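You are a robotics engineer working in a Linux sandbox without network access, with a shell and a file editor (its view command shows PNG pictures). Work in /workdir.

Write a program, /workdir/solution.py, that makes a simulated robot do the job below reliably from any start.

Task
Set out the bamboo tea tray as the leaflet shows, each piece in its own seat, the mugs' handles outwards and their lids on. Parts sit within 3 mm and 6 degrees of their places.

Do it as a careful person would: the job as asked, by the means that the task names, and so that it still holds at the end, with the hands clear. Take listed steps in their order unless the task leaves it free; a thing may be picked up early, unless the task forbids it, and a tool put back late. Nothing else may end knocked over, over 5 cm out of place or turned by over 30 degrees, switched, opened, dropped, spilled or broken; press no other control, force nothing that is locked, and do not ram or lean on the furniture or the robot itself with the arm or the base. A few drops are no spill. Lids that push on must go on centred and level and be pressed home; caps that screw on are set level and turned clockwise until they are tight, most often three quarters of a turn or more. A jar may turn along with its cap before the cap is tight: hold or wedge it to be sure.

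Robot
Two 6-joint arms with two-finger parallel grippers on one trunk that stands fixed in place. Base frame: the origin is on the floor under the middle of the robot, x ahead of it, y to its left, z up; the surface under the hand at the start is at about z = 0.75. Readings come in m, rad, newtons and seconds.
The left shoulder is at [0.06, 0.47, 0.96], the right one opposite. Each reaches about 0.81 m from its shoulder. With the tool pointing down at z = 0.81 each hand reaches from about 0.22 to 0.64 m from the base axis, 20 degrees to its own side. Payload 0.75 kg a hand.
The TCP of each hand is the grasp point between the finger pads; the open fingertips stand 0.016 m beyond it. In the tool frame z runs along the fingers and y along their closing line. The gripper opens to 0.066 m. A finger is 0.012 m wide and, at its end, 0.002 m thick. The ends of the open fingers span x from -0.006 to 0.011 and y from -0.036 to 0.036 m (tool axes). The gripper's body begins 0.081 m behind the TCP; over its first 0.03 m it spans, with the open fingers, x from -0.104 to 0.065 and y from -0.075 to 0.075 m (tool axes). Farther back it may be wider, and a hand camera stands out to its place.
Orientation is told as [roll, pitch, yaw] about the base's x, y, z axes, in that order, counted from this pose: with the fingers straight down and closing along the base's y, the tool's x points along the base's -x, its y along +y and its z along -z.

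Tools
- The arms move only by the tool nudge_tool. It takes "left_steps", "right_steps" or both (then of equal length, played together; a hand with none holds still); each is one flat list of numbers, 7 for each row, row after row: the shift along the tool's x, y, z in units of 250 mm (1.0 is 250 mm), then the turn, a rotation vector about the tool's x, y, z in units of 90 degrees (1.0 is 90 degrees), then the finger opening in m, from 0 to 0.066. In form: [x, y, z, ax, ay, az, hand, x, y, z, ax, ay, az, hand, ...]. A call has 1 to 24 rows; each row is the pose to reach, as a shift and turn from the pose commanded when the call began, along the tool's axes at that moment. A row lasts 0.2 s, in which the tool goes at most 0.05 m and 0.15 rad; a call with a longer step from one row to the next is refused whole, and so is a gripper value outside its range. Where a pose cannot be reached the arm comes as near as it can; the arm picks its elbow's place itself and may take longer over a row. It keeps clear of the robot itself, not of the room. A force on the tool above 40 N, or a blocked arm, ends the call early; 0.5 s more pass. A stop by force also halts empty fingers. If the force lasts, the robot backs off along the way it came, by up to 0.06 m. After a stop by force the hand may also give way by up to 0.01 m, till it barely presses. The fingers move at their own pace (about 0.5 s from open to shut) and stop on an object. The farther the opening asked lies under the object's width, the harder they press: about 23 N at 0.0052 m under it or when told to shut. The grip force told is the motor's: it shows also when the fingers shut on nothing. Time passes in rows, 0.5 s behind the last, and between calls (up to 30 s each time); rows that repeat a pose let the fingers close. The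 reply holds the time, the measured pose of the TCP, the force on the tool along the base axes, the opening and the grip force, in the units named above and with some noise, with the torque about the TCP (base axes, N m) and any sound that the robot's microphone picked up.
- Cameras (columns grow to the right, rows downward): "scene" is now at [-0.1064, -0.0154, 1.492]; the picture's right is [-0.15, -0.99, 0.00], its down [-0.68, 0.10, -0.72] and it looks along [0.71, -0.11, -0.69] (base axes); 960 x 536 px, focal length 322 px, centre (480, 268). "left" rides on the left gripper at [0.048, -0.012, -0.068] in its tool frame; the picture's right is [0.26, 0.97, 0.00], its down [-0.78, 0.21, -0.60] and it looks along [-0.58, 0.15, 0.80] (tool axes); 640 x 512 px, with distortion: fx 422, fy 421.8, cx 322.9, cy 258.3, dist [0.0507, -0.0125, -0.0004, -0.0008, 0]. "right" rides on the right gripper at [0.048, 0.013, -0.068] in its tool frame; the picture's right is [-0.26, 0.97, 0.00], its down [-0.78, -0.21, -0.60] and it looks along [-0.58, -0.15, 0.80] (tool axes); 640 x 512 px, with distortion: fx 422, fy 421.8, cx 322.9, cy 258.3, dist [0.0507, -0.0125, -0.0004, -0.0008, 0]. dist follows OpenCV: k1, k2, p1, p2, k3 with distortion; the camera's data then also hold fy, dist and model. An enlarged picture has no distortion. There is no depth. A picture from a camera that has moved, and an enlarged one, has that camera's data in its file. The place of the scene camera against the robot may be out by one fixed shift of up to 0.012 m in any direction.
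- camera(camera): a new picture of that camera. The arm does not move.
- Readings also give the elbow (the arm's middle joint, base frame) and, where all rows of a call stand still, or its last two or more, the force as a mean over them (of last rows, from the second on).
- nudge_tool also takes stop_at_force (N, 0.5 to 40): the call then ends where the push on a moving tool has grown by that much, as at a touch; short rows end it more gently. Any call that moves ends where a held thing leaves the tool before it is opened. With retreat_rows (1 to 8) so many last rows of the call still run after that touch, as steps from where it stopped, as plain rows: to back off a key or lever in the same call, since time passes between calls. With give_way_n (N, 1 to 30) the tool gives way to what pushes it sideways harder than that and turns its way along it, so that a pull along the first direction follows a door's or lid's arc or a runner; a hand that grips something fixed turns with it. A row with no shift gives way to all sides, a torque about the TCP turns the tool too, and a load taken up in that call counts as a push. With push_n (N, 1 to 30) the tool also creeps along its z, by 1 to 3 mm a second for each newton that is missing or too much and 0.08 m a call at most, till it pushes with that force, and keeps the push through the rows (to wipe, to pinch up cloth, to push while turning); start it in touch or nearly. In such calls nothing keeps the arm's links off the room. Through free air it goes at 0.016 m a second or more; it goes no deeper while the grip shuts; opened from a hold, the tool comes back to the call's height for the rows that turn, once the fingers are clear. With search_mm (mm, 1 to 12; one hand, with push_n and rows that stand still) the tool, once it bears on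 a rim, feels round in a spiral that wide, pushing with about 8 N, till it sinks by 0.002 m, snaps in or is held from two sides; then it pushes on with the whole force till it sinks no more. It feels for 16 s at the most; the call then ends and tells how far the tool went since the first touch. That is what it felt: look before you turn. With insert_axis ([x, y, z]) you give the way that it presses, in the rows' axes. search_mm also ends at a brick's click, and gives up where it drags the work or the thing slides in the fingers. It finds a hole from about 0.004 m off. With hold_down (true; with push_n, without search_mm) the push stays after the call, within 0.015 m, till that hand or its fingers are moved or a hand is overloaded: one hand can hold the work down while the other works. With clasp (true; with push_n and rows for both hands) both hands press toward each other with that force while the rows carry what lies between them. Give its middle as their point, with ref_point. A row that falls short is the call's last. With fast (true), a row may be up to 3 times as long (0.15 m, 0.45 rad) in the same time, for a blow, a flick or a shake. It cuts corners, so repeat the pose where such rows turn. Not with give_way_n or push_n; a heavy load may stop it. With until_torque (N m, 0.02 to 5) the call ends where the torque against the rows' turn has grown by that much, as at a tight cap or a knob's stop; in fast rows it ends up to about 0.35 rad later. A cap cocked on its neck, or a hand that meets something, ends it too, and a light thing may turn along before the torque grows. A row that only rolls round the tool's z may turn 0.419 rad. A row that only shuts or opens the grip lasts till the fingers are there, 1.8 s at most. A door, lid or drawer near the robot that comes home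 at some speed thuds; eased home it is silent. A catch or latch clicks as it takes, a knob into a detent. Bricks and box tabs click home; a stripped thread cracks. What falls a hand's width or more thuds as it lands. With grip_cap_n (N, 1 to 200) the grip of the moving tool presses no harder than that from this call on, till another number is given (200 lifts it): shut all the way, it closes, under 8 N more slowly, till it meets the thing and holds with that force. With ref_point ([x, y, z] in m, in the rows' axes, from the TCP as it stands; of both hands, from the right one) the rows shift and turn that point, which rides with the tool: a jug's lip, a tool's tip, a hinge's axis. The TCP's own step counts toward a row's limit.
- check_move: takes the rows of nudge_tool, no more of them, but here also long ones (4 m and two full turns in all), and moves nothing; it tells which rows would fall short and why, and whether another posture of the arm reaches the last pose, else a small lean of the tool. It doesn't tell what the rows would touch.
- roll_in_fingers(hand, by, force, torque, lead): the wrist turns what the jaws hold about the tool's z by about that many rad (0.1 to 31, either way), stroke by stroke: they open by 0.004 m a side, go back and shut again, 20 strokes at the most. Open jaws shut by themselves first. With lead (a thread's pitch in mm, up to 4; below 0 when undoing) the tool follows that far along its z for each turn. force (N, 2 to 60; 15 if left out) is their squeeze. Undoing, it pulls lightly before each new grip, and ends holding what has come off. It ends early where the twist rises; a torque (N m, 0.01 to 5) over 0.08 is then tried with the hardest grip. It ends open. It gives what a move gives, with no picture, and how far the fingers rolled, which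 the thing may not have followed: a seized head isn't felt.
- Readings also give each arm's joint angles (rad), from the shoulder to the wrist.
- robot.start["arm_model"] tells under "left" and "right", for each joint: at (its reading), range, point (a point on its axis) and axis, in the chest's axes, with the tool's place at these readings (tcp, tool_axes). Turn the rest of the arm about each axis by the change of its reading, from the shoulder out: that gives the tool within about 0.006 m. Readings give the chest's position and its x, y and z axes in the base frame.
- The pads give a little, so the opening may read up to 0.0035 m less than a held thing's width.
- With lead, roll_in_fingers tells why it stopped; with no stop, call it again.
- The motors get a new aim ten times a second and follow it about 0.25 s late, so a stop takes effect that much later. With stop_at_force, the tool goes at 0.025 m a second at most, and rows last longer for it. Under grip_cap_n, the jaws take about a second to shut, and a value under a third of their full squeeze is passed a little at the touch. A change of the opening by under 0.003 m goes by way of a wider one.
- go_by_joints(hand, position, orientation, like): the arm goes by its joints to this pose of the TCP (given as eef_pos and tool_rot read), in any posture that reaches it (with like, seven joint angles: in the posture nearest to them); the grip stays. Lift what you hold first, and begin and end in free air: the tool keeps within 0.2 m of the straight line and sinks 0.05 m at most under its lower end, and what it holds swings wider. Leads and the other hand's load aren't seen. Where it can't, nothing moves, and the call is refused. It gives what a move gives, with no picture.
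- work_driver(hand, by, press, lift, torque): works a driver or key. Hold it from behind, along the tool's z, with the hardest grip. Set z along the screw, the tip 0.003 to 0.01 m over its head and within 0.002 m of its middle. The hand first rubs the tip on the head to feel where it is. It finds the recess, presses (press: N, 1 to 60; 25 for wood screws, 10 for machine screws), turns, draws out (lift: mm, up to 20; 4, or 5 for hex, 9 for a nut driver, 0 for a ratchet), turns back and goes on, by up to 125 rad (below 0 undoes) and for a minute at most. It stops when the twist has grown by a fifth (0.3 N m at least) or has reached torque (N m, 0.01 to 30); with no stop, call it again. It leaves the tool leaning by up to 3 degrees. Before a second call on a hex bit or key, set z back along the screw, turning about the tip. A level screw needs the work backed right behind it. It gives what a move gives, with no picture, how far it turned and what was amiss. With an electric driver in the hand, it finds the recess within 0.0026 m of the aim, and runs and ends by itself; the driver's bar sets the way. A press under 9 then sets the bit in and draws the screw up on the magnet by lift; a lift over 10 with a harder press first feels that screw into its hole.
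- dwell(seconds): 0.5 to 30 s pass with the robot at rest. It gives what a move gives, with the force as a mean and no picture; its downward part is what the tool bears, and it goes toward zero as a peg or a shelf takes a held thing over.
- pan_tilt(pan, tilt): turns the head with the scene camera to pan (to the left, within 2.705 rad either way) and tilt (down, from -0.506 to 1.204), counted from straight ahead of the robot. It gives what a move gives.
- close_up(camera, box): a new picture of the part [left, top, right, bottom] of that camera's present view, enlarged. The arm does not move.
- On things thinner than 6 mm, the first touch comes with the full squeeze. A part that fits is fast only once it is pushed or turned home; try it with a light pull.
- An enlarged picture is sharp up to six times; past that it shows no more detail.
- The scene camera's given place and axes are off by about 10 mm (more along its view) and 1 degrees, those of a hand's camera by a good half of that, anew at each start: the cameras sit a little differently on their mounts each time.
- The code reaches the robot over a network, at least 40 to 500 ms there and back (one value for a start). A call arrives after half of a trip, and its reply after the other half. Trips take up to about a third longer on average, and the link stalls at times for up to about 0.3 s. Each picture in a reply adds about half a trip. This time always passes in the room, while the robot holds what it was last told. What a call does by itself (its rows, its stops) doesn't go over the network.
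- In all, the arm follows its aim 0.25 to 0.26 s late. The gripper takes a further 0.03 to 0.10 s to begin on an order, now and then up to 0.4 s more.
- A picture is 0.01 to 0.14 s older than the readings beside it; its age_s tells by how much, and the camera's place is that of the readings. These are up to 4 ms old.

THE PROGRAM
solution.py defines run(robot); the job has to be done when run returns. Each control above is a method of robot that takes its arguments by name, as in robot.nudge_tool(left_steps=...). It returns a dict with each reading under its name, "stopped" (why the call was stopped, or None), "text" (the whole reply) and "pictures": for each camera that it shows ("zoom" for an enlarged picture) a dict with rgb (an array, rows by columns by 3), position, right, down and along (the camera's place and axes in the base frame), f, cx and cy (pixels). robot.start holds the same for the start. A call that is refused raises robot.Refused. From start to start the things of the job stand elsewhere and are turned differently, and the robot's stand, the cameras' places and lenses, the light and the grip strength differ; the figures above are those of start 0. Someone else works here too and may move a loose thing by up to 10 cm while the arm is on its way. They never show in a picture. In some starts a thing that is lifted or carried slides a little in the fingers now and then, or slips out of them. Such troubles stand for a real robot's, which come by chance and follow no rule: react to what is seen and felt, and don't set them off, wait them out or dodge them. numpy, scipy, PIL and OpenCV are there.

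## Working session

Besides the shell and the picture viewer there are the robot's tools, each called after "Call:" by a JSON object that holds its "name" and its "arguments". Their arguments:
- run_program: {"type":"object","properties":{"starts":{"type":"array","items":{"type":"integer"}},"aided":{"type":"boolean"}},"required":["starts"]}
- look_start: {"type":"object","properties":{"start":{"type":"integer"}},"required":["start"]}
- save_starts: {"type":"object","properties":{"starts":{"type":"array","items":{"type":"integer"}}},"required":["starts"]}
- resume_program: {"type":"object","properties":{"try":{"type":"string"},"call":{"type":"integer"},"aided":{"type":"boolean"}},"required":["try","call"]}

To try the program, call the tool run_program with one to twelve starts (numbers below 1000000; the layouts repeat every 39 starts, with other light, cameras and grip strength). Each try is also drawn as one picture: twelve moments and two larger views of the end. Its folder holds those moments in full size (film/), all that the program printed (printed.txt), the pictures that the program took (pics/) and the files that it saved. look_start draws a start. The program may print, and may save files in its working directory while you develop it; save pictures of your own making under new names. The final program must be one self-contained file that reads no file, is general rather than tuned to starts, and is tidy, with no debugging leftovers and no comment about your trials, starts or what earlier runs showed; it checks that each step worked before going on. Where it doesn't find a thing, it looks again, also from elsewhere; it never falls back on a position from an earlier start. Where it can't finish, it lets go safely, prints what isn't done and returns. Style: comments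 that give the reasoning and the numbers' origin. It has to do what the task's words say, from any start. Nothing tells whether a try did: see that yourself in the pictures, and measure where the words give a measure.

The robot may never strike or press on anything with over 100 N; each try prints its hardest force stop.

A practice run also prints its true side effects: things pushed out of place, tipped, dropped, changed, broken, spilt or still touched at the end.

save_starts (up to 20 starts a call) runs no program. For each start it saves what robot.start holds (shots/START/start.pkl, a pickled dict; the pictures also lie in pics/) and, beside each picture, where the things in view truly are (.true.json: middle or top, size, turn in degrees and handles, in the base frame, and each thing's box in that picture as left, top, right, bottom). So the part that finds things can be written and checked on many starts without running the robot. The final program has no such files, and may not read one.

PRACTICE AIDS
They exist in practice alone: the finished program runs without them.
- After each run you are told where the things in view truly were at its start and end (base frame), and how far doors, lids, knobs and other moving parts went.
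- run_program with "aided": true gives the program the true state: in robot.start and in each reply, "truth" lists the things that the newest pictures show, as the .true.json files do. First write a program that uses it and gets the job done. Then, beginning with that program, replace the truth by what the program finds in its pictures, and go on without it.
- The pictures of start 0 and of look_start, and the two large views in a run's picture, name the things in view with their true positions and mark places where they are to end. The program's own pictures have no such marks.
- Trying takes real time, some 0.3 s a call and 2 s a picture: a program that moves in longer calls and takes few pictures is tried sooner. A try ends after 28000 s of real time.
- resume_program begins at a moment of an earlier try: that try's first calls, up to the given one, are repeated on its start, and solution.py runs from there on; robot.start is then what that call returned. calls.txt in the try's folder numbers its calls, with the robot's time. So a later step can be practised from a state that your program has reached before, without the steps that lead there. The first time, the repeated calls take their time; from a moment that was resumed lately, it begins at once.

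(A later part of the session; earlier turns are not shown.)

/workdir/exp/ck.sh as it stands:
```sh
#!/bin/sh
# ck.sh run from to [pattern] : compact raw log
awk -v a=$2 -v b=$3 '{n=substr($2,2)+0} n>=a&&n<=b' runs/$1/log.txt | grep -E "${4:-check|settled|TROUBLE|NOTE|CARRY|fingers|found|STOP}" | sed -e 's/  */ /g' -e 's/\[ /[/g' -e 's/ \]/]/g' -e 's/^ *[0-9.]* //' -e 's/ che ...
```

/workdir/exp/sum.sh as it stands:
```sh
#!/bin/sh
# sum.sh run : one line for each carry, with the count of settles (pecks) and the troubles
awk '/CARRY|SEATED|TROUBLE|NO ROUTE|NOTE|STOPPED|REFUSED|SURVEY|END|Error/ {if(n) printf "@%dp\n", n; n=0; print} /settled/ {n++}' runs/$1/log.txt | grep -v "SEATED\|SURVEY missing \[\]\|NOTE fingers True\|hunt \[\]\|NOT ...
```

```bash
cd /workdir
for k in 1 18 4; do echo; echo "== $k"; exp/sum.sh 016_start$k; done
```

```text
== 1

c39 tray [-0 0 -0]
c39 tray [-0 0 -0]
c39 tray [-0 0 -0]
c39 organiser [543 -406 777] R0 w42 10>10 @2p
c81 coffee stick [308 -485 800] R0 w12 40>40 @2p
c125 coffee stick [306 -384 800] tilt 1 R1 w12 50>50 @1p
c162 sugar stick [305 -334 804] tilt 3 R0 w12 27>30 @1p
c195 sugar stick [306 -434 800] R0 w12 40>40 @1p
c234 divider [385 -318 783] R0 w4 20>20 @1p
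c275 divider [508 -65 783] tilt 11 R0 w4 11>20
c280 rethink in pick 
c280 divider [386 -368 783] tilt 1 R0 w4 11>10 @7p
c380 milk [387 -426 771] R0 w39 10>10 @1p
c413 milk [310 -589 764] R0 w39 10>10 @1p
c445 red carton [467 -408 790] R0 w27 30>30 @1p
c485 yellow carton [468 -486 790] R0 w27 10>10 @1p
c530 green carton [611 -188 782] R2 w27 30>30 @1p
c576 spoon [502 237 770] tilt 2 L3 w6 2>0 relay [341 21 766]
c598 spoon [339 21 772] tilt 1 R0 w6 1>0 @1p
c634 spoon [299 232 764] tilt 1 L3 w6 1>0 relay [370 11 766]
c652 spoon [369 12 772] tilt 2 R0 w6 2>0 @1p
c689 mug [569 369 792] L3 w5 0>0 relay [261 -26 750]
c713 mug [276 -22 792] R0 w5 0>0 @1p
c748 mug [624 141 797] tilt 10 L4 w6 30>40 relay [358 285 758]
c770 mug [341 291 800] L0 w5 0>0 @1p
c802 infuser [341 143 790] R1 w56 30>30
c813 TROUBLE in pick the Rhand missed the infuser
c823 infuser [308 168 790] R1 w56 40>40 @1p
c864 infuser [471 169 790] L0 w56 10>10 @1p
c907 lid [255 53 765] R0 w16 0>0 @1p
c942 lid [245 320 769] tilt 15 L0 w16 15>30 @1p
c1005 votes org+7 cof+6 cof+5 sug+5 sug+5 div+2 div+2 mil+4 mil+3 red+6 yel+5 gre+6 spo+6 spo+6 mug+4 mug+6 inf+3 inf+5 lid+3 lid+
c1005 END

== 18

c41 tray [0 0 -0]
c41 tray [0 0 -0]
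c41 tray [0 0 -0]
c41 organiser [646 -70 769] R4 w4 40>40 @2p
c89 coffee stick [314 -382 800] tilt 1 R3 w12 61>60 @1p
c135 coffee stick [312 -282 800] R5 w12 20>40 HAND L0 w12 30>50 @1p
c202 sugar stick [312 -233 800] R1 w12 50>50 @1p
c243 sugar stick [313 -334 800] R4 w12 60>60 seat drop 8 @1p
c280 divider [392 -218 784] R2 w4 50>50 @4p
c353 plan NO ROUTE ['divider']
c368 divider [393 -267 784] R0 w4 40>40 @1p
c410 milk [312 -495 764] R0 w39 10>10 @1p
c444 milk [286 -153 764] tilt 1 R0 w39 1>0 @1p
c475 red carton [474 -306 790] R2 w27 50>50 @1p
c520 yellow carton [475 -384 790] R1 w27 40>40 @1p
c561 green carton [472 -228 790] R0 w27 30>30 @1p
c602 spoon [307 248 764] tilt 5 L0 w6 5>0 @1p
c640 spoon [515 328 770] tilt 4 L4 w7 21>20 relay [338 -90 766]
c662 spoon [340 -91 770] tilt 2 R0 w6 2>0 @2p
c710 mug [547 253 800] L0 w5 20>20 @1p
c746 mug [545 405 801] L0 w5 0>0 @1p
c778 infuser [403 415 790] L0 w56 30>30 @1p
c824 infuser [564 538 782] tilt 1 L1 w56 30>30 @1p
c867 lid [303 433 773] tilt 1 L0 w16 29>30 @1p
c898 lid [247 86 765] L0 w16 10>10 @1p
c951 votes org+7 cof+1 cof+2 sug+4 sug+3 div+1 div+0 mil+5 mil+4 red+5 yel+5 gre+5 spo+6 spo+6 mug+5 mug+3 inf+1 inf+2 lid+3 lid+3
c951 END

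== 4

c67 tray [-36 -5 0]
c67 tray [-36 -5 0]
c67 tray [-36 -5 0]
c67 organiser [593 -415 777] R0 w42 10>10 @4p
c141 coffee stick [357 -391 800] R0 w12 40>40 @1p
c179 coffee stick [357 -491 800] R1 w12 50>50 @2p
c224 sugar stick [359 -342 800] tilt 3 R0 w12 27>30 @2p
c268 sugar stick [357 -441 800] R1 w12 40>40 @1p
c306 divider [440 -378 780] tilt 2 R0 w4 18>20 @2p
c362 divider [437 -326 784] R0 w4 10>10 @1p
c404 milk [437 -434 771] tilt 1 R0 w39 1>0 @2p
c446 milk [356 -595 764] R0 w39 0>0 @1p
c479 red carton [673 -254 782] R4 w43 50>50 seat drop 22 @1p
c521 yellow carton [517 -495 790] R0 w27 20>20 @1p
c569 green carton [312 -239 782] R0 w27 10>10 @1p
c616 spoon [381 168 763] tilt 1 L3 w6 1>0 relay [350 -7 765]
c637 spoon [350 -7 772] R0 w6 0>0
c660 rethink in put_down 
c660 new leg R2 w6 0>2 relay [376 -64 766]
c670 spoon [377 -63 772] tilt 1 R0 w6 1>0 @1p
c703 spoon [632 239 761] tilt 4 L7 w5 11>10 relay [366 2 765]
c726 spoon [367 -0 772] tilt 1 R0 w6 1>0 @1p
c764 mug [599 142 800] L4 w6 50>50 @1p
c799 mug [594 357 798] tilt 9 L0 w5 9>0 @1p
c838 infuser [445 123 790] R2 w56 40>40 @3p
c919 infuser [467 355 786] tilt 13 L0 w56 7>20 @1p
c963 lid [311 307 771] tilt 20 L1 w16 41>60 @1p
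c1005 plan NO ROUTE ['lid']
c1058 lid [308 134 771] tilt 19 L0 w16 1>20 @1p
c1121 votes org+7 cof+3 cof+5 sug+5 sug+4 div+3 div+3 mil+5 mil+5 red+4 yel+7 gre+5 spo+6 spo+6 mug+5 mug+4 inf+1 inf+3 lid+2 lid+
c1121 END
```

```bash
cd /workdir && for k in 0 14 5; do echo; echo "== $k"; exp/sum.sh 016_start$k; done
```

```text
== 0

c69 tray [-36 4 -0]
c69 tray [-36 4 -0]
c69 tray [-36 4 -0]
c69 organiser [643 -312 777] R3 w4 30>30 @6p
c159 coffee stick [407 -286 800] R5 w12 20>40 HAND L0 w12 30>50 @1p
c224 coffee stick [407 -386 800] R5 w12 50>40 HAND L0 w12 30>20 @1p
c287 sugar stick [406 -336 800] R3 w12 60>60 seat drop 8 @1p
c327 sugar stick [406 -236 800] R5 w12 50>40 HAND L0 w12 30>20 @4p
c416 divider [486 -222 784] R6 w4 20>40 HAND L0 w4 30>50 @5p
c527 plan NO ROUTE ['divider']
c541 divider [486 -272 784] R2 w4 40>40 @2p
c593 milk [486 -400 771] tilt 1 R0 w39 30>30 @1p
c632 milk [486 -330 771] tilt 1 R0 w39 10>10 @1p
c668 red carton [703 -148 782] R8 w27 40>40 relay [413 -138 766]
c692 red carton [413 -139 797] L2 w43 40>40 seat drop 15 @2p
c753 yellow carton [399 -473 763] tilt 90 R3 w43 30>60 seat drop 22 @1p
c796 green carton [566 -234 790] R2 w27 50>50 @3p
c879 spoon [439 302 763] tilt 1 L0 w5 11>10 @6p
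c970 spoon [617 322 770] tilt 5 L5 w7 31>30 relay [410 -52 766]
c995 spoon [411 -53 771] tilt 2 R1 w5 10>10 @1p
c1031 mug [648 246 800] L1 w5 30>30 @1p
c1070 mug [645 481 794] tilt 9 L1 w5 5>10 @1p
c1106 infuser [409 453 787] tilt 19 L1 w56 21>40 @4p
c1197 infuser [525 533 782] L0 w56 0>0 @2p
c1257 lid [354 -10 765] R0 w16 0>0 @1p
c1289 lid [359 243 771] tilt 20 L0 w16 17>10 @1p
 if _S['t'] > _S.get('limit', 1e9) or os.path.exists('/workdir/STOP'): raise SystemError('time limit')
SystemError: time limit
c1335 END

== 14

c65 tray [-41 -5 0]
c65 tray [-41 -5 0]
c65 tray [-41 -5 0]
c65 organiser [596 -407 777] R0 w42 20>20 @2p
c112 coffee stick [359 -385 800] R0 w12 40>40 @1p
c150 coffee stick [359 -485 800] R1 w12 50>50 @2p
c205 sugar stick [360 -336 800] tilt 3 R0 w12 27>30 @1p
c243 sugar stick [358 -435 800] R1 w12 40>40 @2p
c291 divider [438 -369 784] R0 w4 20>20 @1p
c333 divider [438 -319 783] R0 w4 10>10 @2p
c388 milk [439 -427 771] tilt 1 R0 w39 1>0 @1p
c419 milk [330 -582 764] R0 w39 0>0 @1p
c450 red carton [518 -409 790] R0 w27 30>30 @1p
c497 yellow carton [519 -487 790] R0 w27 20>20 @1p
c546 plan NO ROUTE ['green carton']
c560 green carton [650 -121 781] tilt 2 R3 w27 40>40 @1p
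c603 spoon [374 389 756] tilt 3 L3 w6 3>0 relay [357 4 765]
c626 spoon [357 4 773] tilt 1 R0 w6 1>0 @1p
c662 spoon [332 200 763] tilt 7 L3 w6 17>10 relay [383 -4 765]
c683 spoon [382 -5 773] tilt 1 R0 w6 1>0 @1p
c725 mug [613 277 800] tilt 1 L4 w6 49>50 @8p
c853 mug [706 128 791] tilt 47 L12 w63 51>40 HAND R0 w5 41>10
c858 handle turned 9 True
c864 TROUBLE in pick the Lhand missed the mug
c877 mug [710 123 790] tilt 47 L13 w63 48>20 HAND R0 w5 50>20
c887 STOPPED stopped in row 8 (Lhand): the arm was blocked; the commanded pose is now the measured one
c887 TROUBLE in move stopped in row 8 (Lhand): the arm was blocked; the commanded pose is now the measured one
c894 mug [704 131 903] tilt 54 L4 w62 40>20 HAND R0 w5 49>20
c895 STOPPED stopped in row 8 (Lhand): the force on the tool passed its limit at 40 N (the readings are from after the stop); the 
c895 TROUBLE in move stopped in row 8 (Lhand): the force on the tool passed its limit at 40 N (the readings are from after the sto
c902 set_down mug
c913 mug [658 41 775] tilt 88 L15 w63 43>60 HAND R0 w5 55>20
c924 STOPPED stopped in row 7 (Lhand): the arm was blocked; the commanded pose is now the measured one
c924 TROUBLE in move stopped in row 7 (Lhand): the arm was blocked; the commanded pose is now the measured one
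c925 STOPPED stopped in row 11 (Lhand): the arm was blocked; the commanded pose is now the measured one (..2)
c933 STOPPED stopped in row 5 (Lhand): the force on the tool passed its limit at 40 N (the readings are from after the stop); the 
c933 TROUBLE in move stopped in row 5 (Lhand): the force on the tool passed its limit at 40 N (the readings are from after the sto
c940 set_down mug
c947 mug [634 68 893] tilt 99 L5 w61 34>60 HAND R0 w5 57>20 @2p
c1005 infuser [306 -124 782] R0 w56 0>0 @1p
c1047 infuser [548 150 790] L0 w56 10>10 @1p
c1092 lid [374 300 772] L2 w16 50>50 @1p
c1131 lid [500 430 764] L0 w16 10>10 @1p
c1192 votes org+7 cof+6 cof+6 sug+5 sug+5 div+4 div+2 mil+5 mil+5 red+6 yel+6 gre+5 spo+5 spo+5 mug+4 mug+5 inf+0 inf+4 lid+3 lid+
c1192 END

== 5

c65 tray [-39 4 -0]
c65 tray [-39 4 -0]
c65 tray [-39 4 -0]
c65 plan NO ROUTE ['organiser']
c71 plan NO ROUTE ['organiser']
c71 clearing yellow carton.7
c71 yellow carton [616 -289 790] tilt 1 R0 w43 11>10 relay [551 -377 750]
c88 organiser [691 -211 777] R13 w4 40>20 HAND L0 w6 48>40
c103 rethink in pass_over 
c103 new leg R8 w4 20>20 HAND L0 w6 47>40 @6p
c205 coffee stick [455 -287 800] R5 w12 20>40 HAND L0 w12 30>50 @1p
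c270 coffee stick [456 -187 801] R5 w12 50>40 HAND L0 w12 30>20 @6p
c397 sugar stick [456 -136 800] tilt 1 L1 w12 51>50 @2p
c443 sugar stick [456 -236 800] R5 w12 50>40 HAND L0 w12 30>20 @2p
c515 plan NO ROUTE ['divider', 'divider']
c565 divider [536 -122 783] tilt 1 R5 w4 29>40 HAND L0 w4 30>40 @5p
c682 divider [536 -171 784] R5 w4 20>40 HAND L0 w4 30>50 @8p
c830 milk [451 -340 768] tilt 22 R0 w39 18>40 @1p
c867 plan NO ROUTE ['milk']
c882 plan NO ROUTE ['milk']
c882 clearing green carton.9
c882 green carton [616 -133 790] R3 w43 30>30 relay [449 -26 766]
c901 milk [536 -229 771] R3 w39 50>50 @2p
c942 red carton [616 -211 790] R5 w27 30>30 relay [521 -23 766]
c966 red carton [519 -24 797] L1 w43 30>30 seat drop 15 @1p
c1015 yellow carton [550 -376 781] R6 w27 20>20 relay [503 -43 766]
c1037 yellow carton [505 -42 796] tilt 1 L2 w43 40>40 seat drop 15 @2p
c1097 green carton [444 -27 798] L2 w43 60>60 seat drop 22 @1p
c1137 spoon [461 392 766] tilt 35 L0 w6 35>0 @1p
c1170 spoon [664 423 770] tilt 6 L4 w5 11>10 @1p
c1206 mug [696 348 800] L1 w5 20>20 @1p
c1240 mug [706 523 801] L2 w6 30>30 @3p
c1300 infuser [398 223 782] L0 w56 30>30 @1p
c1342 infuser [596 568 782] L0 w56 0>0
 if _S['t'] > _S.get('limit', 1e9) or os.path.exists('/workdir/STOP'): raise SystemError('time limit')
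SystemError: time limit
c1345 END
```

```bash
cd /workdir && for k in 2 6; do echo; echo "== $k"; exp/sum.sh 016_start$k; done
```

```text
== 2

c43 tray [0 0 0]
c43 tray [0 0 0]
c43 tray [0 0 0]
c43 organiser [540 -362 778] R0 w42 20>20 @20p
c261 TROUBLE in put_down the organiser does not go into its seat
c272 organiser [515 -50 836] tilt 1 R1 w42 11>12 @5p
c337 rethink in put_down 
c337 new leg R3 w42 6>4 relay [277 -1 750]
c347 organiser [278 -0 770] R0 w42 20>20 @1p
c378 coffee stick [304 -337 800] R1 w12 50>50 @1p
c418 coffee stick [304 -437 800] tilt 1 R2 w12 51>50 seat drop 8 @2p
c466 sugar stick [304 -287 800] R0 w12 40>40 @1p
c502 sugar stick [304 -387 800] R1 w12 50>50 seat drop 8 @1p
c536 divider [389 -273 772] tilt 2 R0 w4 29>30 @1p
c579 divider [384 -323 783] R0 w4 20>20 @1p
c620 milk [293 -540 764] R0 w39 10>10 @1p
c655 milk [236 -105 764] R0 w39 10>10 @2p
c697 red carton [463 -363 790] R0 w27 40>40 @1p
c746 yellow carton [463 -441 790] R0 w27 30>30 @3p
c827 green carton [619 -173 782] tilt 1 R3 w43 20>20 seat drop 22 @1p
c866 spoon [354 271 770] tilt 1 L1 w5 10>10 @3p
c930 spoon [547 338 763] L3 w6 0>0 relay [366 62 765]
c951 spoon [366 61 771] R0 w5 10>10 @2p
c995 mug [547 191 800] L2 w5 10>10 relay [268 27 750]
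c1018 mug [277 15 793] R0 w5 0>0 @1p
c1050 mug [553 429 791] tilt 1 L1 w5 21>20
c1067 STOPPED stopped in row 10 (Lhand): the held thing Lthe tool; the commanded pose is now the measured one
c1067 TROUBLE in move stopped in row 10 (Lhand): the held thing Lthe tool; the commanded pose is now the measured one
c1076 mug [496 442 774] tilt 88 L3 w6 38>50
c1080 rethink in pick 
c1080 mug [514 459 770] tilt 88 L5 w6 51>40 relay [361 353 758]
c1084 handle turned 93 True
c1084 rethink in pick 
c1084 mug [497 443 775] tilt 88 L3 w6 39>50
c1088 rethink in pick 
c1088 mug [514 459 770] tilt 88 L5 w6 50>40 relay [278 462 750]
c1092 handle turned 91 True
c1092 rethink in pick 
c1092 mug [497 443 775] tilt 88 L3 w6 38>50
c1096 rethink in pick 
c1096 mug [513 458 768] tilt 88 L5 w6 50>40 relay [489 335 758]
c1100 handle turned 91 True
c1100 rethink in pick 
c1100 mug [497 442 775] tilt 88 L3 w6 39>50
c1104 rethink in pick 
c1104 mug [513 458 769] tilt 88 L5 w6 50>40 relay [378 340 758]
c1108 handle turned 91 True
c1108 rethink in pick 
c1108 mug [497 442 775] tilt 88 L3 w6 39>50
c1112 rethink in pick 
c1112 mug [499 445 770] tilt 88 L3 w6 47>40
c1116 handle turned 14 True
c1116 rethink in pick 
c1116 mug [497 442 775] tilt 88 L3 w6 38>50
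c1120 rethink in pick 
c1120 infuser [420 433 781] L1 w56 40>40
c1124 handle turned 91 True @2p
c1167 lid [274 373 772] tilt 1 L0 w16 40>40 @1p
c1222 votes org+7 cof+4 cof+2 sug+5 sug+2 div+1 div+2 mil+6 mil+6 red+5 yel+7 gre+7 spo+6 spo+7 mug+4 mug+0 inf-1 inf+0 lid+3 lid+
c1222 mug [497 442 776] tilt 89 L3 w6 41>50
 if _S['t'] > _S.get('limit', 1e9) or os.path.exists('/workdir/STOP'): raise SystemError('time limit')
SystemError: time limit
c1245 END

== 6

c9 SURVEY missing ['spoon']
c40 SURVEY missing ['spoon'] (..1)
c64 tray [-0 0 -0] (..1)
c87 tray [-39 2 0]
c87 tray [-39 2 0]
c87 organiser [594 -209 778] R7 w42 20>20 HAND L0 w42 50>30
c101 refind_held organiser False
c101 refind_held organiser True
c101 rethink in pass_over 
c101 TROUBLE in run the organiser cannot be set down as it is held (..1)
c108 plan NO ROUTE ['organiser']
c108 set_down organiser (..1)
c150 plan NO ROUTE ['organiser']
c150 set_down organiser (..1)
c162 organiser [406 -32 786] tilt 178 R7 w67 0>60 HAND L0 w42 80>40
c166 rethink in pass_over 
c166 new leg R4 w67 60>60 HAND L0 w42 35>30
c171 rethink in pass_over 
c171 new leg R5 w67 60>40 HAND L0 w42 54>30
c176 rethink in pass_over 
c176 new leg R5 w67 40>60 HAND L0 w42 54>30
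c181 rethink in pass_over 
c181 new leg R5 w67 60>40 HAND L0 w42 54>30
c186 rethink in pass_over 
c186 new leg R5 w67 40>60 HAND L0 w42 54>30
c191 rethink in pass_over 
c191 TROUBLE in run the organiser cannot be set down as it is held (..1)
c198 set_down organiser (..1)
c205 organiser [411 -33 780] tilt 178 R5 w67 61>40 HAND L0 w42 54>30
c210 rethink in pass_over 
c210 new leg R5 w67 40>60 HAND L0 w42 55>30
c215 rethink in pass_over 
c215 new leg R5 w67 60>40 HAND L0 w42 55>30
c220 rethink in pass_over 
c220 new leg R5 w67 40>60 HAND L0 w42 54>30
c225 rethink in pass_over 
c225 new leg R5 w67 60>40 HAND L0 w42 54>30
c230 rethink in pass_over 
c230 new leg R5 w67 40>60 HAND L0 w42 54>30
c235 rethink in pass_over  (..1)
c242 SURVEY missing ['spoon', 'divider']
c242 set_down organiser (..1)
c249 organiser [410 -33 780] tilt 178 R5 w67 60>40 HAND L0 w42 55>30
c254 rethink in pass_over 
c254 new leg R5 w67 40>60 HAND L0 w42 55>30
c259 rethink in pass_over 
c259 new leg R5 w67 60>40 HAND L0 w42 54>30
c264 rethink in pass_over 
c264 new leg R5 w67 40>60 HAND L0 w42 54>30
c269 rethink in pass_over 
c269 new leg R5 w67 60>40 HAND L0 w42 54>30
c274 rethink in pass_over 
c274 new leg R5 w67 40>60 HAND L0 w42 54>30
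c279 rethink in pass_over  (..1)
c286 SURVEY missing ['spoon', 'divider']
c286 set_down organiser (..1)
c293 organiser [411 -33 780] tilt 178 R5 w67 60>40 HAND L0 w42 55>30
c298 rethink in pass_over 
c298 new leg R5 w67 40>60 HAND L0 w42 55>30
c303 rethink in pass_over 
c303 new leg R5 w67 60>40 HAND L0 w42 55>30
c308 rethink in pass_over 
c308 new leg R5 w67 40>60 HAND L0 w42 54>30
c313 rethink in pass_over 
c313 new leg R5 w67 60>40 HAND L0 w42 54>30
c318 rethink in pass_over 
c318 new leg R5 w67 40>60 HAND L0 w42 54>30
c323 rethink in pass_over  (..2)
c330 set_down organiser (..1)
c337 organiser [410 -33 780] tilt 178 R5 w67 60>40 HAND L0 w42 54>30
c342 rethink in pass_over 
c342 new leg R5 w67 40>60 HAND L0 w42 55>30
c347 rethink in pass_over 
c347 new leg R5 w67 60>40 HAND L0 w42 55>30
c352 rethink in pass_over 
c352 new leg R5 w67 40>60 HAND L0 w42 54>30
c357 rethink in pass_over 
c357 new leg R5 w67 60>40 HAND L0 w42 55>30
c362 rethink in pass_over 
c362 new leg R5 w67 40>60 HAND L0 w42 54>30
c367 rethink in pass_over  (..2)
c374 set_down organiser (..1)
c381 plan NO ROUTE ['coffee stick', 'coffee stick', 'sugar stick', 'sugar stick']
c381 set_down organiser (..1)
c409 plan NO ROUTE ['coffee stick', 'coffee stick', 'sugar stick', 'sugar stick']
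c409 set_down organiser (..1)
c438 set_down organiser (..2)
c465 set_down organiser
c495 plan NO ROUTE ['milk', 'milk']
c495 set_down organiser (..1)
c513 plan NO ROUTE ['milk', 'milk']
c513 set_down organiser (..2)
c531 set_down organiser (..1)
c550 milk [328 -393 764] R0 w39 30>30 @2p
c596 milk [438 -298 772] tilt 1 R0 w39 20>20 @1p
c629 spoon [465 541 761] tilt 5 L0 w6 5>0 @1p
c664 plan NO ROUTE ['spoon'] (..1)
c675 hunt ['spoon']
c714 plan NO ROUTE ['spoon']
c714 clearing None.0 (..1)
c721 hunt ['spoon'] (..1)
c762 clearing mug.4
c762 mug [597 348 801] L0 w5 0>0 relay [445 513 758]
c766 glance False ['spoon'].6
c766 TROUBLE in pick something has been moved (..2)
c776 clearing None.0 (..2)
 if _S['t'] > _S.get('limit', 1e9) or os.path.exists('/workdir/STOP'): raise SystemError('time limit')
SystemError: time limit
c784 END
```

```bash
cd /workdir && W=190 exp/ck.sh 016_start6 60 165 'check|TROUBLE|NOTE|CARRY|fingers|found|STOP|pick|pass|put_|refind' | head -70; sed -n 1,40p exp/ov.py
```

```text
c63 found tray 0.97 [492.4 108.1 770.] tilt 0 e[3.4 3.1 0.] tilt 0/0
c63 found divider 0.78 [439.2 -170. 783.7] tilt 0 e[4.2 2. -0.3] tilt 0/0
c63 found divider 0.62 [439.3 -119.8 783.4] tilt 1 e[4.3 2.2 -0.6] tilt 1/0
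c64 NOTE tray [-0.9 0. -0.]
c68 T 0.95 e[3.3 3. 0.] tilt 0/0
c71 T 0.95 e[3.3 3. 0.] tilt 0/0
c74 fingers l asked 0.0 read 31.4
c77 fingers l asked 41.4 read 41.9
c80 T 0.96 e[3.1 2.9 0.1] tilt 0/0
c86 found divider 0.62 [439.2 -119.9 783.3] tilt 1 e[4.2 2.1 -0.7] tilt 1/0
c87 NOTE tray [-39.2 2. 0.]
c87 NOTE tray [-39.2 2. 0.]
c87 CARRY organiser [594.5 -209.4 778.] tilt 0 seat [75. -3. 6.] right cost 7.8 w42 pad[0. 1.2 26.6] lean 20>20 HAND left cost 0.0 w42 pad[0. -24.1 26.4] lean 50>30 seat drop 0 cpu 83
c87 pick
c91 refind organiser True cpu 1.0
c93 T 0.86 e[4.4 2.6 0.2] tilt 0/0
c97 fingers r asked 0.0 read 41.3
c98 pass_over
c101 NOTE refind_held organiser False
c101 NOTE refind_held organiser True
c101 T 0.83 h[0.1 20.3 0.3 -5.2 1. 0.9] e[4.4 2.2 -1.4] tilt 0/1
c101 NOTE rethink in pass_over 
c101 TROUBLE in run the organiser cannot be set down as it is held
c105 T 0.84 h[0.3 20.1 0.1 -5. 0.2 2.] e[3.9 1.9 0.4] tilt 0/0
c108 found divider 0.64 [439. -120.3 783.5] tilt 0 e[4. 1.7 -0.5] tilt 0/0
c108 NOTE set_down organiser
c112 T 0.83 h[0.3 20.1 0.1 -5. 0.2 2.1] e[3.1 2.5 0.1] tilt 0/1
c115 found divider 0.67 [439. -120.4 783.5] tilt 0 e[4. 1.6 -0.5] tilt 0/0
c115 NOTE hunt []
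c117 refind organiser False cpu 0.8
c150 found organiser 0.81 [406.9 -34.2 786.3] tilt 178 e[3.9 0.8 -0.7] tilt 178/90
c150 NOTE set_down organiser
c156 T 0.83 h[-74.4 -126. 29. -137.7 -35.8 592.6] e[4. 2.5 -1.] tilt 178/90
c159 found divider 0.63 [438.8 -119.9 783.5] tilt 0 e[3.8 2.1 -0.5] tilt 0/0
c159 NOTE hunt []
c162 refind organiser True cpu 5.5
c162 CARRY organiser [406.4 -32. 786.6] tilt 178 seat [75. -3. 6.] right cost 7.5 w67 pad[19.2 69.6 -107.8] lean 0>60 HAND left cost 0.0 w42 pad[0. -23.8 26.6] lean 80>40 seat drop 0 cpu 184
c162 pass_over
# ov.py run k crop tag tag ... : overlays of the estimate on the program's pictures -> tmp/a.png   (tag = call number)
exec(open('/workdir/exp/dev.py').read(),globals()); src('a_geom','c_mesh','c_things','d_view','e_kin','f_belief','g_search','h_scene','i_arm')
def looks(run):
    out={}
    with open('/workdir/runs/%s/looks.pkl'%run,'rb') as f:
        while True:
            try: d=pickle.load(f)
            except Exception: return out
            out[int(d['tag'].split('_')[0])]=d
def picfile(run,n):
    calls=[int(l.split()[0]) for l in open('/workdir/runs/%s/calls.txt'%run) if l.split()[-1] in ('camera','close_up')]
    g=sorted([f for f in glob.glob('/workdir/runs/%s/pics/*.png'%run) if '/000_' not in f],key=lambda f:int(os.path.basename(f).split('_')[0]))
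    assert len(g)==len(calls),(len(g),len(calls)); return g[calls.index(n)]
class Cam:
    def __init__(s,p): s.pose=p
def scene_of(run,d):
    v=View(load(picfile(run,int(d['tag'].split('_')[0]))),Cam(d['cam']))
    B=[]
    for n,k,p in d['things']:
        if k: b=Body(KINDS[n].mesh,p); B.append((n,b))
    F=[Body(finger_mesh(round(max(w,0),4)),p) for s,p,w,pl in d['arms']]
    V=[Body(HANDS[s],p,True) for s,p,w,pl in d['arms']]+[Body(finger_root_mesh(round(w,3)),p,True) for s,p,w,pl in d['arms']]
    return v,B,F,V
if __name__=='__main__':
    run,k,crop=sys.argv[1],float(sys.argv[2]),sys.argv[3]; L=looks(run); ims=[]
    for t in sys.argv[4:]:
        raw=t.endswith('r'); d=L[int(t.rstrip('r'))]; v,B,F,V=scene_of(run,d); bs=[b for n,b in B]
        im=draw(v,[] if raw else bs+F,bs+F+V,k,spacing=4)
        if crop!='0':
            w,h=map(int,crop.split('x')); c=v.size/2
            if 'zoom' not in d['tag']: c=v.pixels(apply([p for s,p,_,_ in d['arms'] if s in d['tag']][0],PAD))
            a=np.clip(c-[w/2,h/2],0,v.size-[w,h]); a=(a*k).astype(int); im=im[a[1]:a[1]+int(h*k),a[0]:a[0]+int(w*k)].copy()
        cv2.putText(im,d['tag'],(4,14),0,0.5,(0,255,255)); ims.append(im)
    sheet('/workdir/tmp/a.png',ims,1930)
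```

View /workdir/runs/016_start6/film.png

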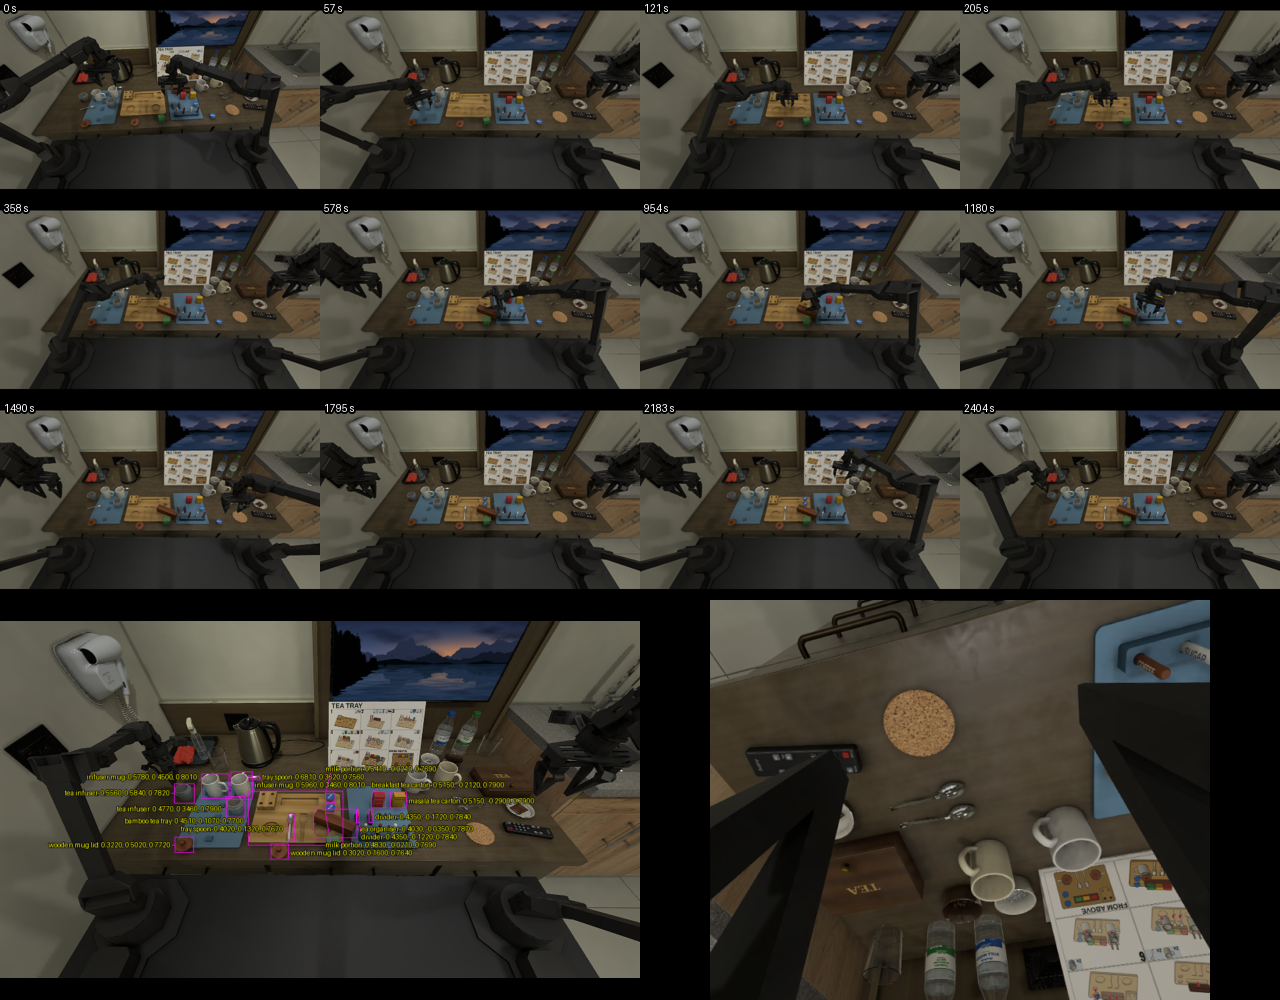

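```bash
cd /workdir && W=170 exp/ck.sh 016_start6 93 118 'move|see|TEXT|NOTE' | cut -c1-170 | head -40; python3 exp/ov.py 016_start6 1 0 93 100 101; cat src/j_grips.py
```

```text
c93 see 93_right org:0.86 rigmat:0.95 tra:0.83 lefmat:0.86 mug:0.66 redcar:0.90 mug:0.84 inf:0.53 lid:0.47!
c94 move r pace 10.0 miss [-0.9 0.6 -1.3] dq [0.5 0.9 3.2 3.3 -2. 0.5] F [10.7 4.2 0.4] w 60.1
c95 move r pace 10.0 miss [-0.1 -0.1 -0.8] dq [0.1 -0.4 3.6 -0.4 -3.9 0.4] F [-5.3 -1. -1.7] w 60.1
c96 move r pace 3.8 miss [-0.8 0.3 -0.2] dq [0.2 -1.4 3.7 2.5 -1. -1.6] F [2.4 0.5 -1.1] w 60.1
c98 move r pace 5.0 miss [0.5 0.1 -0.4] dq [-0.8 5.1 -8.5 1.3 5.4 3.7] F [1.2 0.7 -0.6] w 41.3
c99 move r pace 30.0 miss [-1. 0.9 1.5] dq [2.1 -0.4 -4.7 0.3 6.3 5.7] F [0.3 0.7 -1.9] w 41.3
c100 see 100_right org:0.36! tra:0.53 lefmat:0.29! mug:0.69 mug:0.81 inf:0.63 lid:0.89
c101 see 101_zoom tra:0.93 rigmat:0.86 org:0.30! cofsti:0.88 sugsti:0.93 grecar:0.77 redcar:0.97 div:0.91 div:0.91 lid:0.82
c101 NOTE refind_held organiser False
c101 NOTE refind_held organiser True
c101 NOTE rethink in pass_over 
c102 move r pace 10.0 miss [-0.4 0.9 1.8] dq [0.9 -1.9 -2.3 2.1 1.5 -4.3] F [2.8 4.1 -0.1] w 41.3
c104 see 104_right org:0.72 tra:0.89 lefmat:0.88 mug:0.71 mug:0.80 lid:0.79 inf:0.56
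c105 see 105_zoom tra:0.96 rigmat:0.87 org:0.84 cofsti:0.87 sugsti:0.92 redcar:0.96 div:0.89 div:0.92 grecar:0.77
c108 see 106_zoom tra:0.95 lefmat:0.76 rigmat:0.91 org:0.83 mug:0.93 mug:0.92 cofsti:0.94 sugsti:0.88 grecar:0.72 inf:0.86 redcar:0.91 lid:0.85 div:0.89 div:0.75
c108 see 107_zoom lefmat:0.80 tra:0.95 mug:0.93 mug:0.93 spo:0.84 inf:0.86 inf:0.85 lid:0.84 lid:0.91
c108 see 108_zoom rigmat:0.94 tra:0.93 org:0.85 cofsti:0.88 sugsti:0.94 cofsti:0.94 sugsti:0.92 grecar:0.73 yelcar:0.92 redcar:0.83 div:0.90 div:0.72 mil:0.90 mil:0.92
c108 see 106_zoom tra:0.95 lefmat:0.77 rigmat:0.91 org:0.84 mug:0.93 mug:0.92 cofsti:0.94 sugsti:0.88 grecar:0.73 inf:0.87 redcar:0.91 lid:0.85 div:0.91 div:0.76
c108 see 107_zoom lefmat:0.80 tra:0.95 mug:0.92 mug:0.93 spo:0.84 inf:0.86 inf:0.86 lid:0.84 lid:0.91
c108 see 108_zoom rigmat:0.94 tra:0.93 org:0.85 cofsti:0.88 sugsti:0.96 cofsti:0.94 sugsti:0.92 grecar:0.74 yelcar:0.92 redcar:0.83 div:0.92 div:0.72 mil:0.89 mil:0.92
c108 NOTE set_down organiser
c109 move r pace 10.0 miss [-0.3 1.7 0.9] dq [1. 2.1 -6. 4. 1.6 0.2] F [2.2 2.8 0.1] w 41.3
c111 see 111_right org:0.73 tra:0.89 lefmat:0.88 mug:0.74 mug:0.80 lid:0.80 inf:0.58
c112 see 112_zoom tra:0.97 rigmat:0.85 org:0.83 cofsti:0.84 sugsti:0.89 redcar:0.95 div:0.92 div:0.91 grecar:0.75
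c115 see 113_zoom tra:0.95 lefmat:0.77 rigmat:0.91 org:0.85 mug:0.94 mug:0.92 cofsti:0.94 sugsti:0.92 grecar:0.73 inf:0.87 redcar:0.91 lid:0.85 div:0.78 div:0.94
c115 see 114_zoom lefmat:0.80 tra:0.95 mug:0.93 mug:0.93 spo:0.83 inf:0.87 inf:0.86 lid:0.85 lid:0.91
c115 see 115_zoom rigmat:0.94 tra:0.93 org:0.86 cofsti:0.88 sugsti:0.95 cofsti:0.94 sugsti:0.93 grecar:0.74 yelcar:0.92 redcar:0.83 div:0.77 div:0.94 mil:0.89 mil:0.92
c115 see 113_zoom tra:0.95 lefmat:0.77 rigmat:0.91 org:0.85 mug:0.94 mug:0.92 cofsti:0.94 sugsti:0.93 grecar:0.73 inf:0.86 redcar:0.91 lid:0.86 div:0.76 div:0.94
c115 see 114_zoom lefmat:0.80 tra:0.95 mug:0.93 mug:0.93 spo:0.83 inf:0.87 inf:0.86 lid:0.86 lid:0.91
c115 see 115_zoom rigmat:0.94 tra:0.93 org:0.86 cofsti:0.88 sugsti:0.96 cofsti:0.94 sugsti:0.93 grecar:0.74 yelcar:0.92 redcar:0.83 div:0.74 div:0.94 mil:0.89 mil:0.93
c115 NOTE hunt []
c116 move r pace 30.0 miss [-1. -0.3 -1.4] dq [1.1 2.7 -0.1 0.7 4.6 2.3] F [4.4 9.1 3.4] w 66.2
c117 see 117_right org:0.07! tra:0.84 rigmat:0.90 lefmat:0.81 mug:0.76 redcar:0.80 lid:0.81 div:0.89
c118 move r pace 30.0 miss [-1.5 0.3 -0.9] dq [-1.5 -6.2 7. 1.9 -1.9 2.9] F [2.3 -1.8 2.8] w 66.2


# --------------------------------------------------------------------------
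# Grips, and the room that a hand needs.
# --------------------------------------------------------------------------

def grip_sites(name):
    """Where a piece can be held: point, closing axis, width, depth (all mm) and a cost.

    The depth is how far the fingertips go beyond the point.  Sites cost more the farther
    they lie from the middle of the weight, or the less they leave to hold on to.
    """
    if "stick" in name:
        return [((0, 0, z), X, 12, 3.5, cost)
                for z, cost in ((73, 0), (62, 0.1), (52, 0.4), (42, 0.6), (30, 1))]
    if "carton" in name:
        return ([((0, y, z), X, 27, 5, abs(y) / 40 + cost)
                 for y in (0, 11, -11) for z, cost in ((50, 0), (57, 0.3), (32, 0.3))]
                + [((0, 0, z), Y, 43, 5, cost) for z, cost in ((50, 0.1), (57, 0.4), (32, 0.3))])
    if name == "mug":
        # Too wide for the jaws, it is pinched by its wall, clear of the handle; see on_wall.
        # Toppled with its rim out of reach, it is held across its body, short of the widest place.
        return ([((0, 0, z), turn(angle * DEG * Z) @ X, 4, 3, cost)
                 for angle in range(40, 321, 20) for z, cost in ((73, 0), (77.5, 0.8))]
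                + [(turn(angle * DEG * Z) @ (9.5, 0, z), turn(angle * DEG * Z) @ Y, 63, 0, cost)
                   for angle in range(90, 271, 15) for z, cost in ((36, 7), (24, 8))])
    return {
        "divider": [((x, 0, z), Y, 3.5, 5, abs(x) / 30 + (45 - z) / 40)
                    for x in (0, 8, -8) for z in (45, 34, 22)]
                   + [((0, y, 26), X, 34, 3, 2) for y in (1.5, -1.5)],
        "organiser": [((0, y, 28), X, 42, 5, abs(y) / 50) for y in (0, 25, -25, 50, -50)]
                     + [((x, 0, 31), X, 6, 5, 0.8) for x in (18, -18)]
                     + [((0, y, 32), Y, 4, 5, 1.5) for y in (75, -75)],
        "tray": [((x, 0, 15), Y, 31.4, 2, 0) for x in (-88, -60)],
        "milk": [((0, 0, 25.5), X, 39, 7, 0), ((0, 0, 9), X, 31, 3, 1.5)],
        "spoon": [((0, 0, 9), Y, 5.7, 4, 0), ((13, 0, 8.5), Y, 5.3, 3, 0.3),
                  ((-16, 0, 7), Y, 7, 3, 0.5)],
        "infuser": [((0, 0, 60), X, 56, 3.5, 0), ((0, 0, 61), X, 56, 2, 0.5),
                    ((0, 0, 28), X, 52, 4, 1.5)],
        "lid": [((0, 0, 19), X, 16, 4, 0), ((0, 0, 21), X, 16, 3, 0.2), ((0, 0, 8), X, 60, 3, 2)],
    }[name]


FINGER_GAP = 5 * MM  # on each side of a piece; several times the error of a looked-at grip
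BODY_POINTS = {side: HANDS[side].surface_points(11 * MM) for side in SIDES}


@functools.cache
def finger_points(opening):
    """Points on both fingers at an opening: dense on the slim ends, sparse on the roots."""
    sections = np.array(FINGER)
    points = []
    for z in (17.2, 14, 10, 5, 0, -6, -12, -20, -28, -37, -47):
        a, b, inner, outer = (np.interp(z, sections[:, 0], column) for column in sections.T[1:])
        points += [(x, y, z) for x in np.linspace(a, b, 3 if z > -10 else 5) for y in (inner, outer)]
    points += list(itertools.product(*(np.linspace(low, high, count) for low, high, count
                                       in zip(*FINGER_ROOT, (5, 2, 2)))))
    points = np.array(points) * MM + opening / 2 * Y
    return np.vstack([points, points * [1, -1, 1]])


def hand_points(side, opening):
    return np.vstack([finger_points(opening), BODY_POINTS[side]])


def hand_solids(side, opening):
    """Boxes around a hand; the tapering fingers are taken in short lengths."""
    sections, half = np.array(FINGER), opening / 2 / MM
    blocks = [FINGER_ROOT]
    for low, high in itertools.pairwise((-47, -30, -15, -5, 4, 11, 17.2)):
        a, b, _, outer = (np.interp(low, sections[:, 0], column) for column in sections.T[1:])
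        blocks.append(((a, 0, low), (b, outer, high)))
    corners = [(np.array(pair) + half * Y) * [1, sign, 1] for pair in blocks for sign in (1, -1)]
    corners += HAND_BLOCKS + [np.array(CAMERA_BLOCK) * [1, 1 if side == "right" else -1, 1]]
    return [box(np.min(pair, axis=0), np.max(pair, axis=0)) for pair in corners]


def spread_over(poses, points):
    """Points carried by each of many poses."""
    return points @ np.swapaxes(poses[..., :3, :3], -1, -2) + poses[..., None, :3, 3]


class Grips:
    """Tool poses in a piece's frame, with the width between the pads and a cost for each."""

    def __init__(self, poses, widths, costs):
        self.poses, self.widths, self.costs = np.array(poses), np.array(widths), np.array(costs)
        self.openings = np.minimum(self.widths + 2 * FINGER_GAP, WIDE_OPEN).round(4)

    def only(self, chosen):
        return Grips(self.poses[chosen], self.widths[chosen], self.costs[chosen])

    def shunning(self, tried):
        """The same grips, dearer within some 30 degrees and 15 mm of those tried in vain."""
        costs = self.costs.copy()
        for pose in tried:
            change = (self.poses - pose)[:, :3]
            costs += 1.5 * np.exp(-2 * np.sum(change[..., :3] ** 2, axis=(1, 2))
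                                  - np.sum((change @ np.append(PAD, 1) / (15 * MM)) ** 2, axis=1))
        return Grips(self.poses, self.widths, costs)


def on_wall(pose, outward):
    """Moves a grip from the mug's axis to its wall: the pose, and what the wall's curve adds to its width.

    Leaning fingers span a chord of the rim, which is centred here.  The shares of the chord's
    bulge are from fitting the fingers' shape to the wall.
    """
    points, sideways = apply(pose, finger_points(0.0)), np.cross(Z, outward)
    chord = points[points[:, 2] < 85 * MM] @ sideways
    bulge = np.ptp(chord) ** 2 / (8 * 30 * MM)
    shift = (31.6 * MM - 0.45 * bulge) * outward - 0.4 * (chord.max() + chord.min()) * sideways
    return shifted(pose, shift), 0.6 * bulge


@functools.cache
def grips_of(kind):
    """Every site with every lean about its closing axis, as far as the piece leaves room."""
    found = []
    for point, axis, width, depth, cost in grip_sites(kind.name):
        # For a piece that is alike when turned half round, half the leans say all.
        for lean, sign in itertools.product(range(-170 if kind.spins == 1 else 0, 181, 10), (1, -1)):
            along = turn(lean * DEG * axis) @ -Z
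            rot = np.column_stack([np.cross(sign * axis, along), sign * axis, along])
            pose = pose_of(rot, (point - rot @ [PAD[0] / MM, 0, FINGER[-1][0] - depth]) * MM)
            pose, extra = on_wall(pose, axis) if kind.name == "mug" and width < 7 else (pose, 0.0)
            held = round(width * MM + extra, 3 if extra else 4)
            deepest = 5 * MM if kind.is_board else 1 * MM  # a board's solids leave out its grooves
            if (extra < 4 * MM
                    and distances(kind.solids, apply(pose, finger_points(held))).min() > -deepest
                    and distances(kind.solids, apply(pose, BODY_POINTS["left"])).min() > 5 * MM):
                found.append((pose, held, cost + 0.3 * (extra / MM) ** 2))
    return Grips(*zip(*found))


def effort(side, tools, rise=0.0):
    """The cost of tool poses to an arm; infinite unless it reaches them, also lifted by rise."""
    joints, spare = joints_for(side, tools)
    if rise:
        wrist = tools[..., :3, 3] - WRIST_TO_TCP * tools[..., :3, 2] + rise * Z - SHOULDER[side]
        spare = np.minimum(spare, ARM_SPAN - np.linalg.norm(wrist, axis=-1))
    # The limits leave room for the joints' offsets.  With the elbow or the wrist nearly
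    # straight, the arm follows small steps badly.
    within = np.all((joints > [-1.9, -1.2, 0.3, -1.9, 0.3, -2.85])
                    & (joints < [1.9, 1.185, 2.8, 1.9, 1.85, 2.85]), axis=-1) & (spare > 5 * MM)
    lean = np.arccos(np.clip(-tools[..., 2, 2], -1, 1))
    cost = (0.7 * lean ** 2 + 2.5 * np.maximum(1 - spare / (45 * MM), 0) ** 2
            + np.maximum((joints[..., 1] - 1.12) / 0.065, 0) ** 2
            + np.maximum(1.5 - joints[..., 4] / 0.45, 0) ** 2
            + 0.02 * joints[..., 5] ** 2 + 0.05 * joints[..., 3] ** 2
            + 0.4 * np.maximum(-tools[..., 2, 0], 0))  # from below, the camera sees less
    return np.where(within & (lean < 85 * DEG), cost, np.inf)


class Terrain:
    """The heights of all that stands on the counter.  What is free here is free from above."""

    CELL = 2 * MM
    CORNER, SHAPE = np.array([-0.1, -0.9]), (540, 900)
    MARGINS = (0, 1, 2, 4, 9)  # in cells

    def __init__(self, scene, without=()):
        self.heights = np.full(self.SHAPE, TABLE_Z, np.float32)
        faces = []
        for thing in scene.things():
            if thing not in without:
                corners = apply(thing.pose, thing.mesh.points)[thing.mesh.triangles]
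                faces.append(corners[thing.mesh.normals @ thing.pose[2, :3] > 0.02])
        faces = np.vstack(faces)
        tops = faces[:, :, 2].max(axis=1)
        outlines = np.round(16 * (faces[:, :, :2] - self.CORNER) / self.CELL).astype(np.int32)
        for face in np.argsort(tops):
            cv2.fillConvexPoly(self.heights, outlines[face, :, ::-1].copy(), tops[face], cv2.LINE_8, 4)
        # The narrow margins bar a grip, the wide ones only cost; so they get what is merely suspected.
        self.levels = np.stack([
            cv2.dilate(np.maximum(self.heights, scene.clutter if margin < 4 else scene.suspected),
                       cv2.getStructuringElement(cv2.MORPH_ELLIPSE, (2 * margin + 1,) * 2)).ravel()
            for margin in self.MARGINS], axis=1)

    @classmethod
    def cells(cls, points):
        index = ((points[..., :2] - cls.CORNER) / cls.CELL + 0.5).astype(int)
        return (index[..., 0].clip(0, cls.SHAPE[0] - 1) * cls.SHAPE[1]
                + index[..., 1].clip(0, cls.SHAPE[1] - 1))

    def headroom(self, poses, points):
        """How high some points are over the terrain widened by 0, 2, 4, 8 and 18 mm (n x 5)."""
        out = [np.zeros((0, self.levels.shape[1]))]
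        for first in range(0, len(poses), 200):
            world = spread_over(poses[first:first + 200], points).astype(np.float32)
            out.append((world[..., 2:] - self.levels[self.cells(world)]).min(axis=1))
        return np.vstack(out)

    def crowding(self, side, tools, opening):
        """The cost of a hand's nearness to things; infinite where it would touch."""
        cost = np.full(len(tools), np.inf)
        fingers = self.headroom(tools, finger_points(opening))
        free = (fingers[:, 0] > -0.7 * MM) & (fingers[:, 1] > -2 * MM)  # tips may graze the floor
        body = self.headroom(tools[free], BODY_POINTS[side])
        near = ((fingers[free, 2:4] < -1 * MM) @ [0.8, 0.3] + 0.3 * (fingers[free, 0] < 1 * MM)
                + (body[:, 3:] < [8 * MM, 15 * MM]) @ [0.7, 0.2])
        cost[free] = np.where(body[:, 2] > 4 * MM, near, np.inf)
        return cost
```

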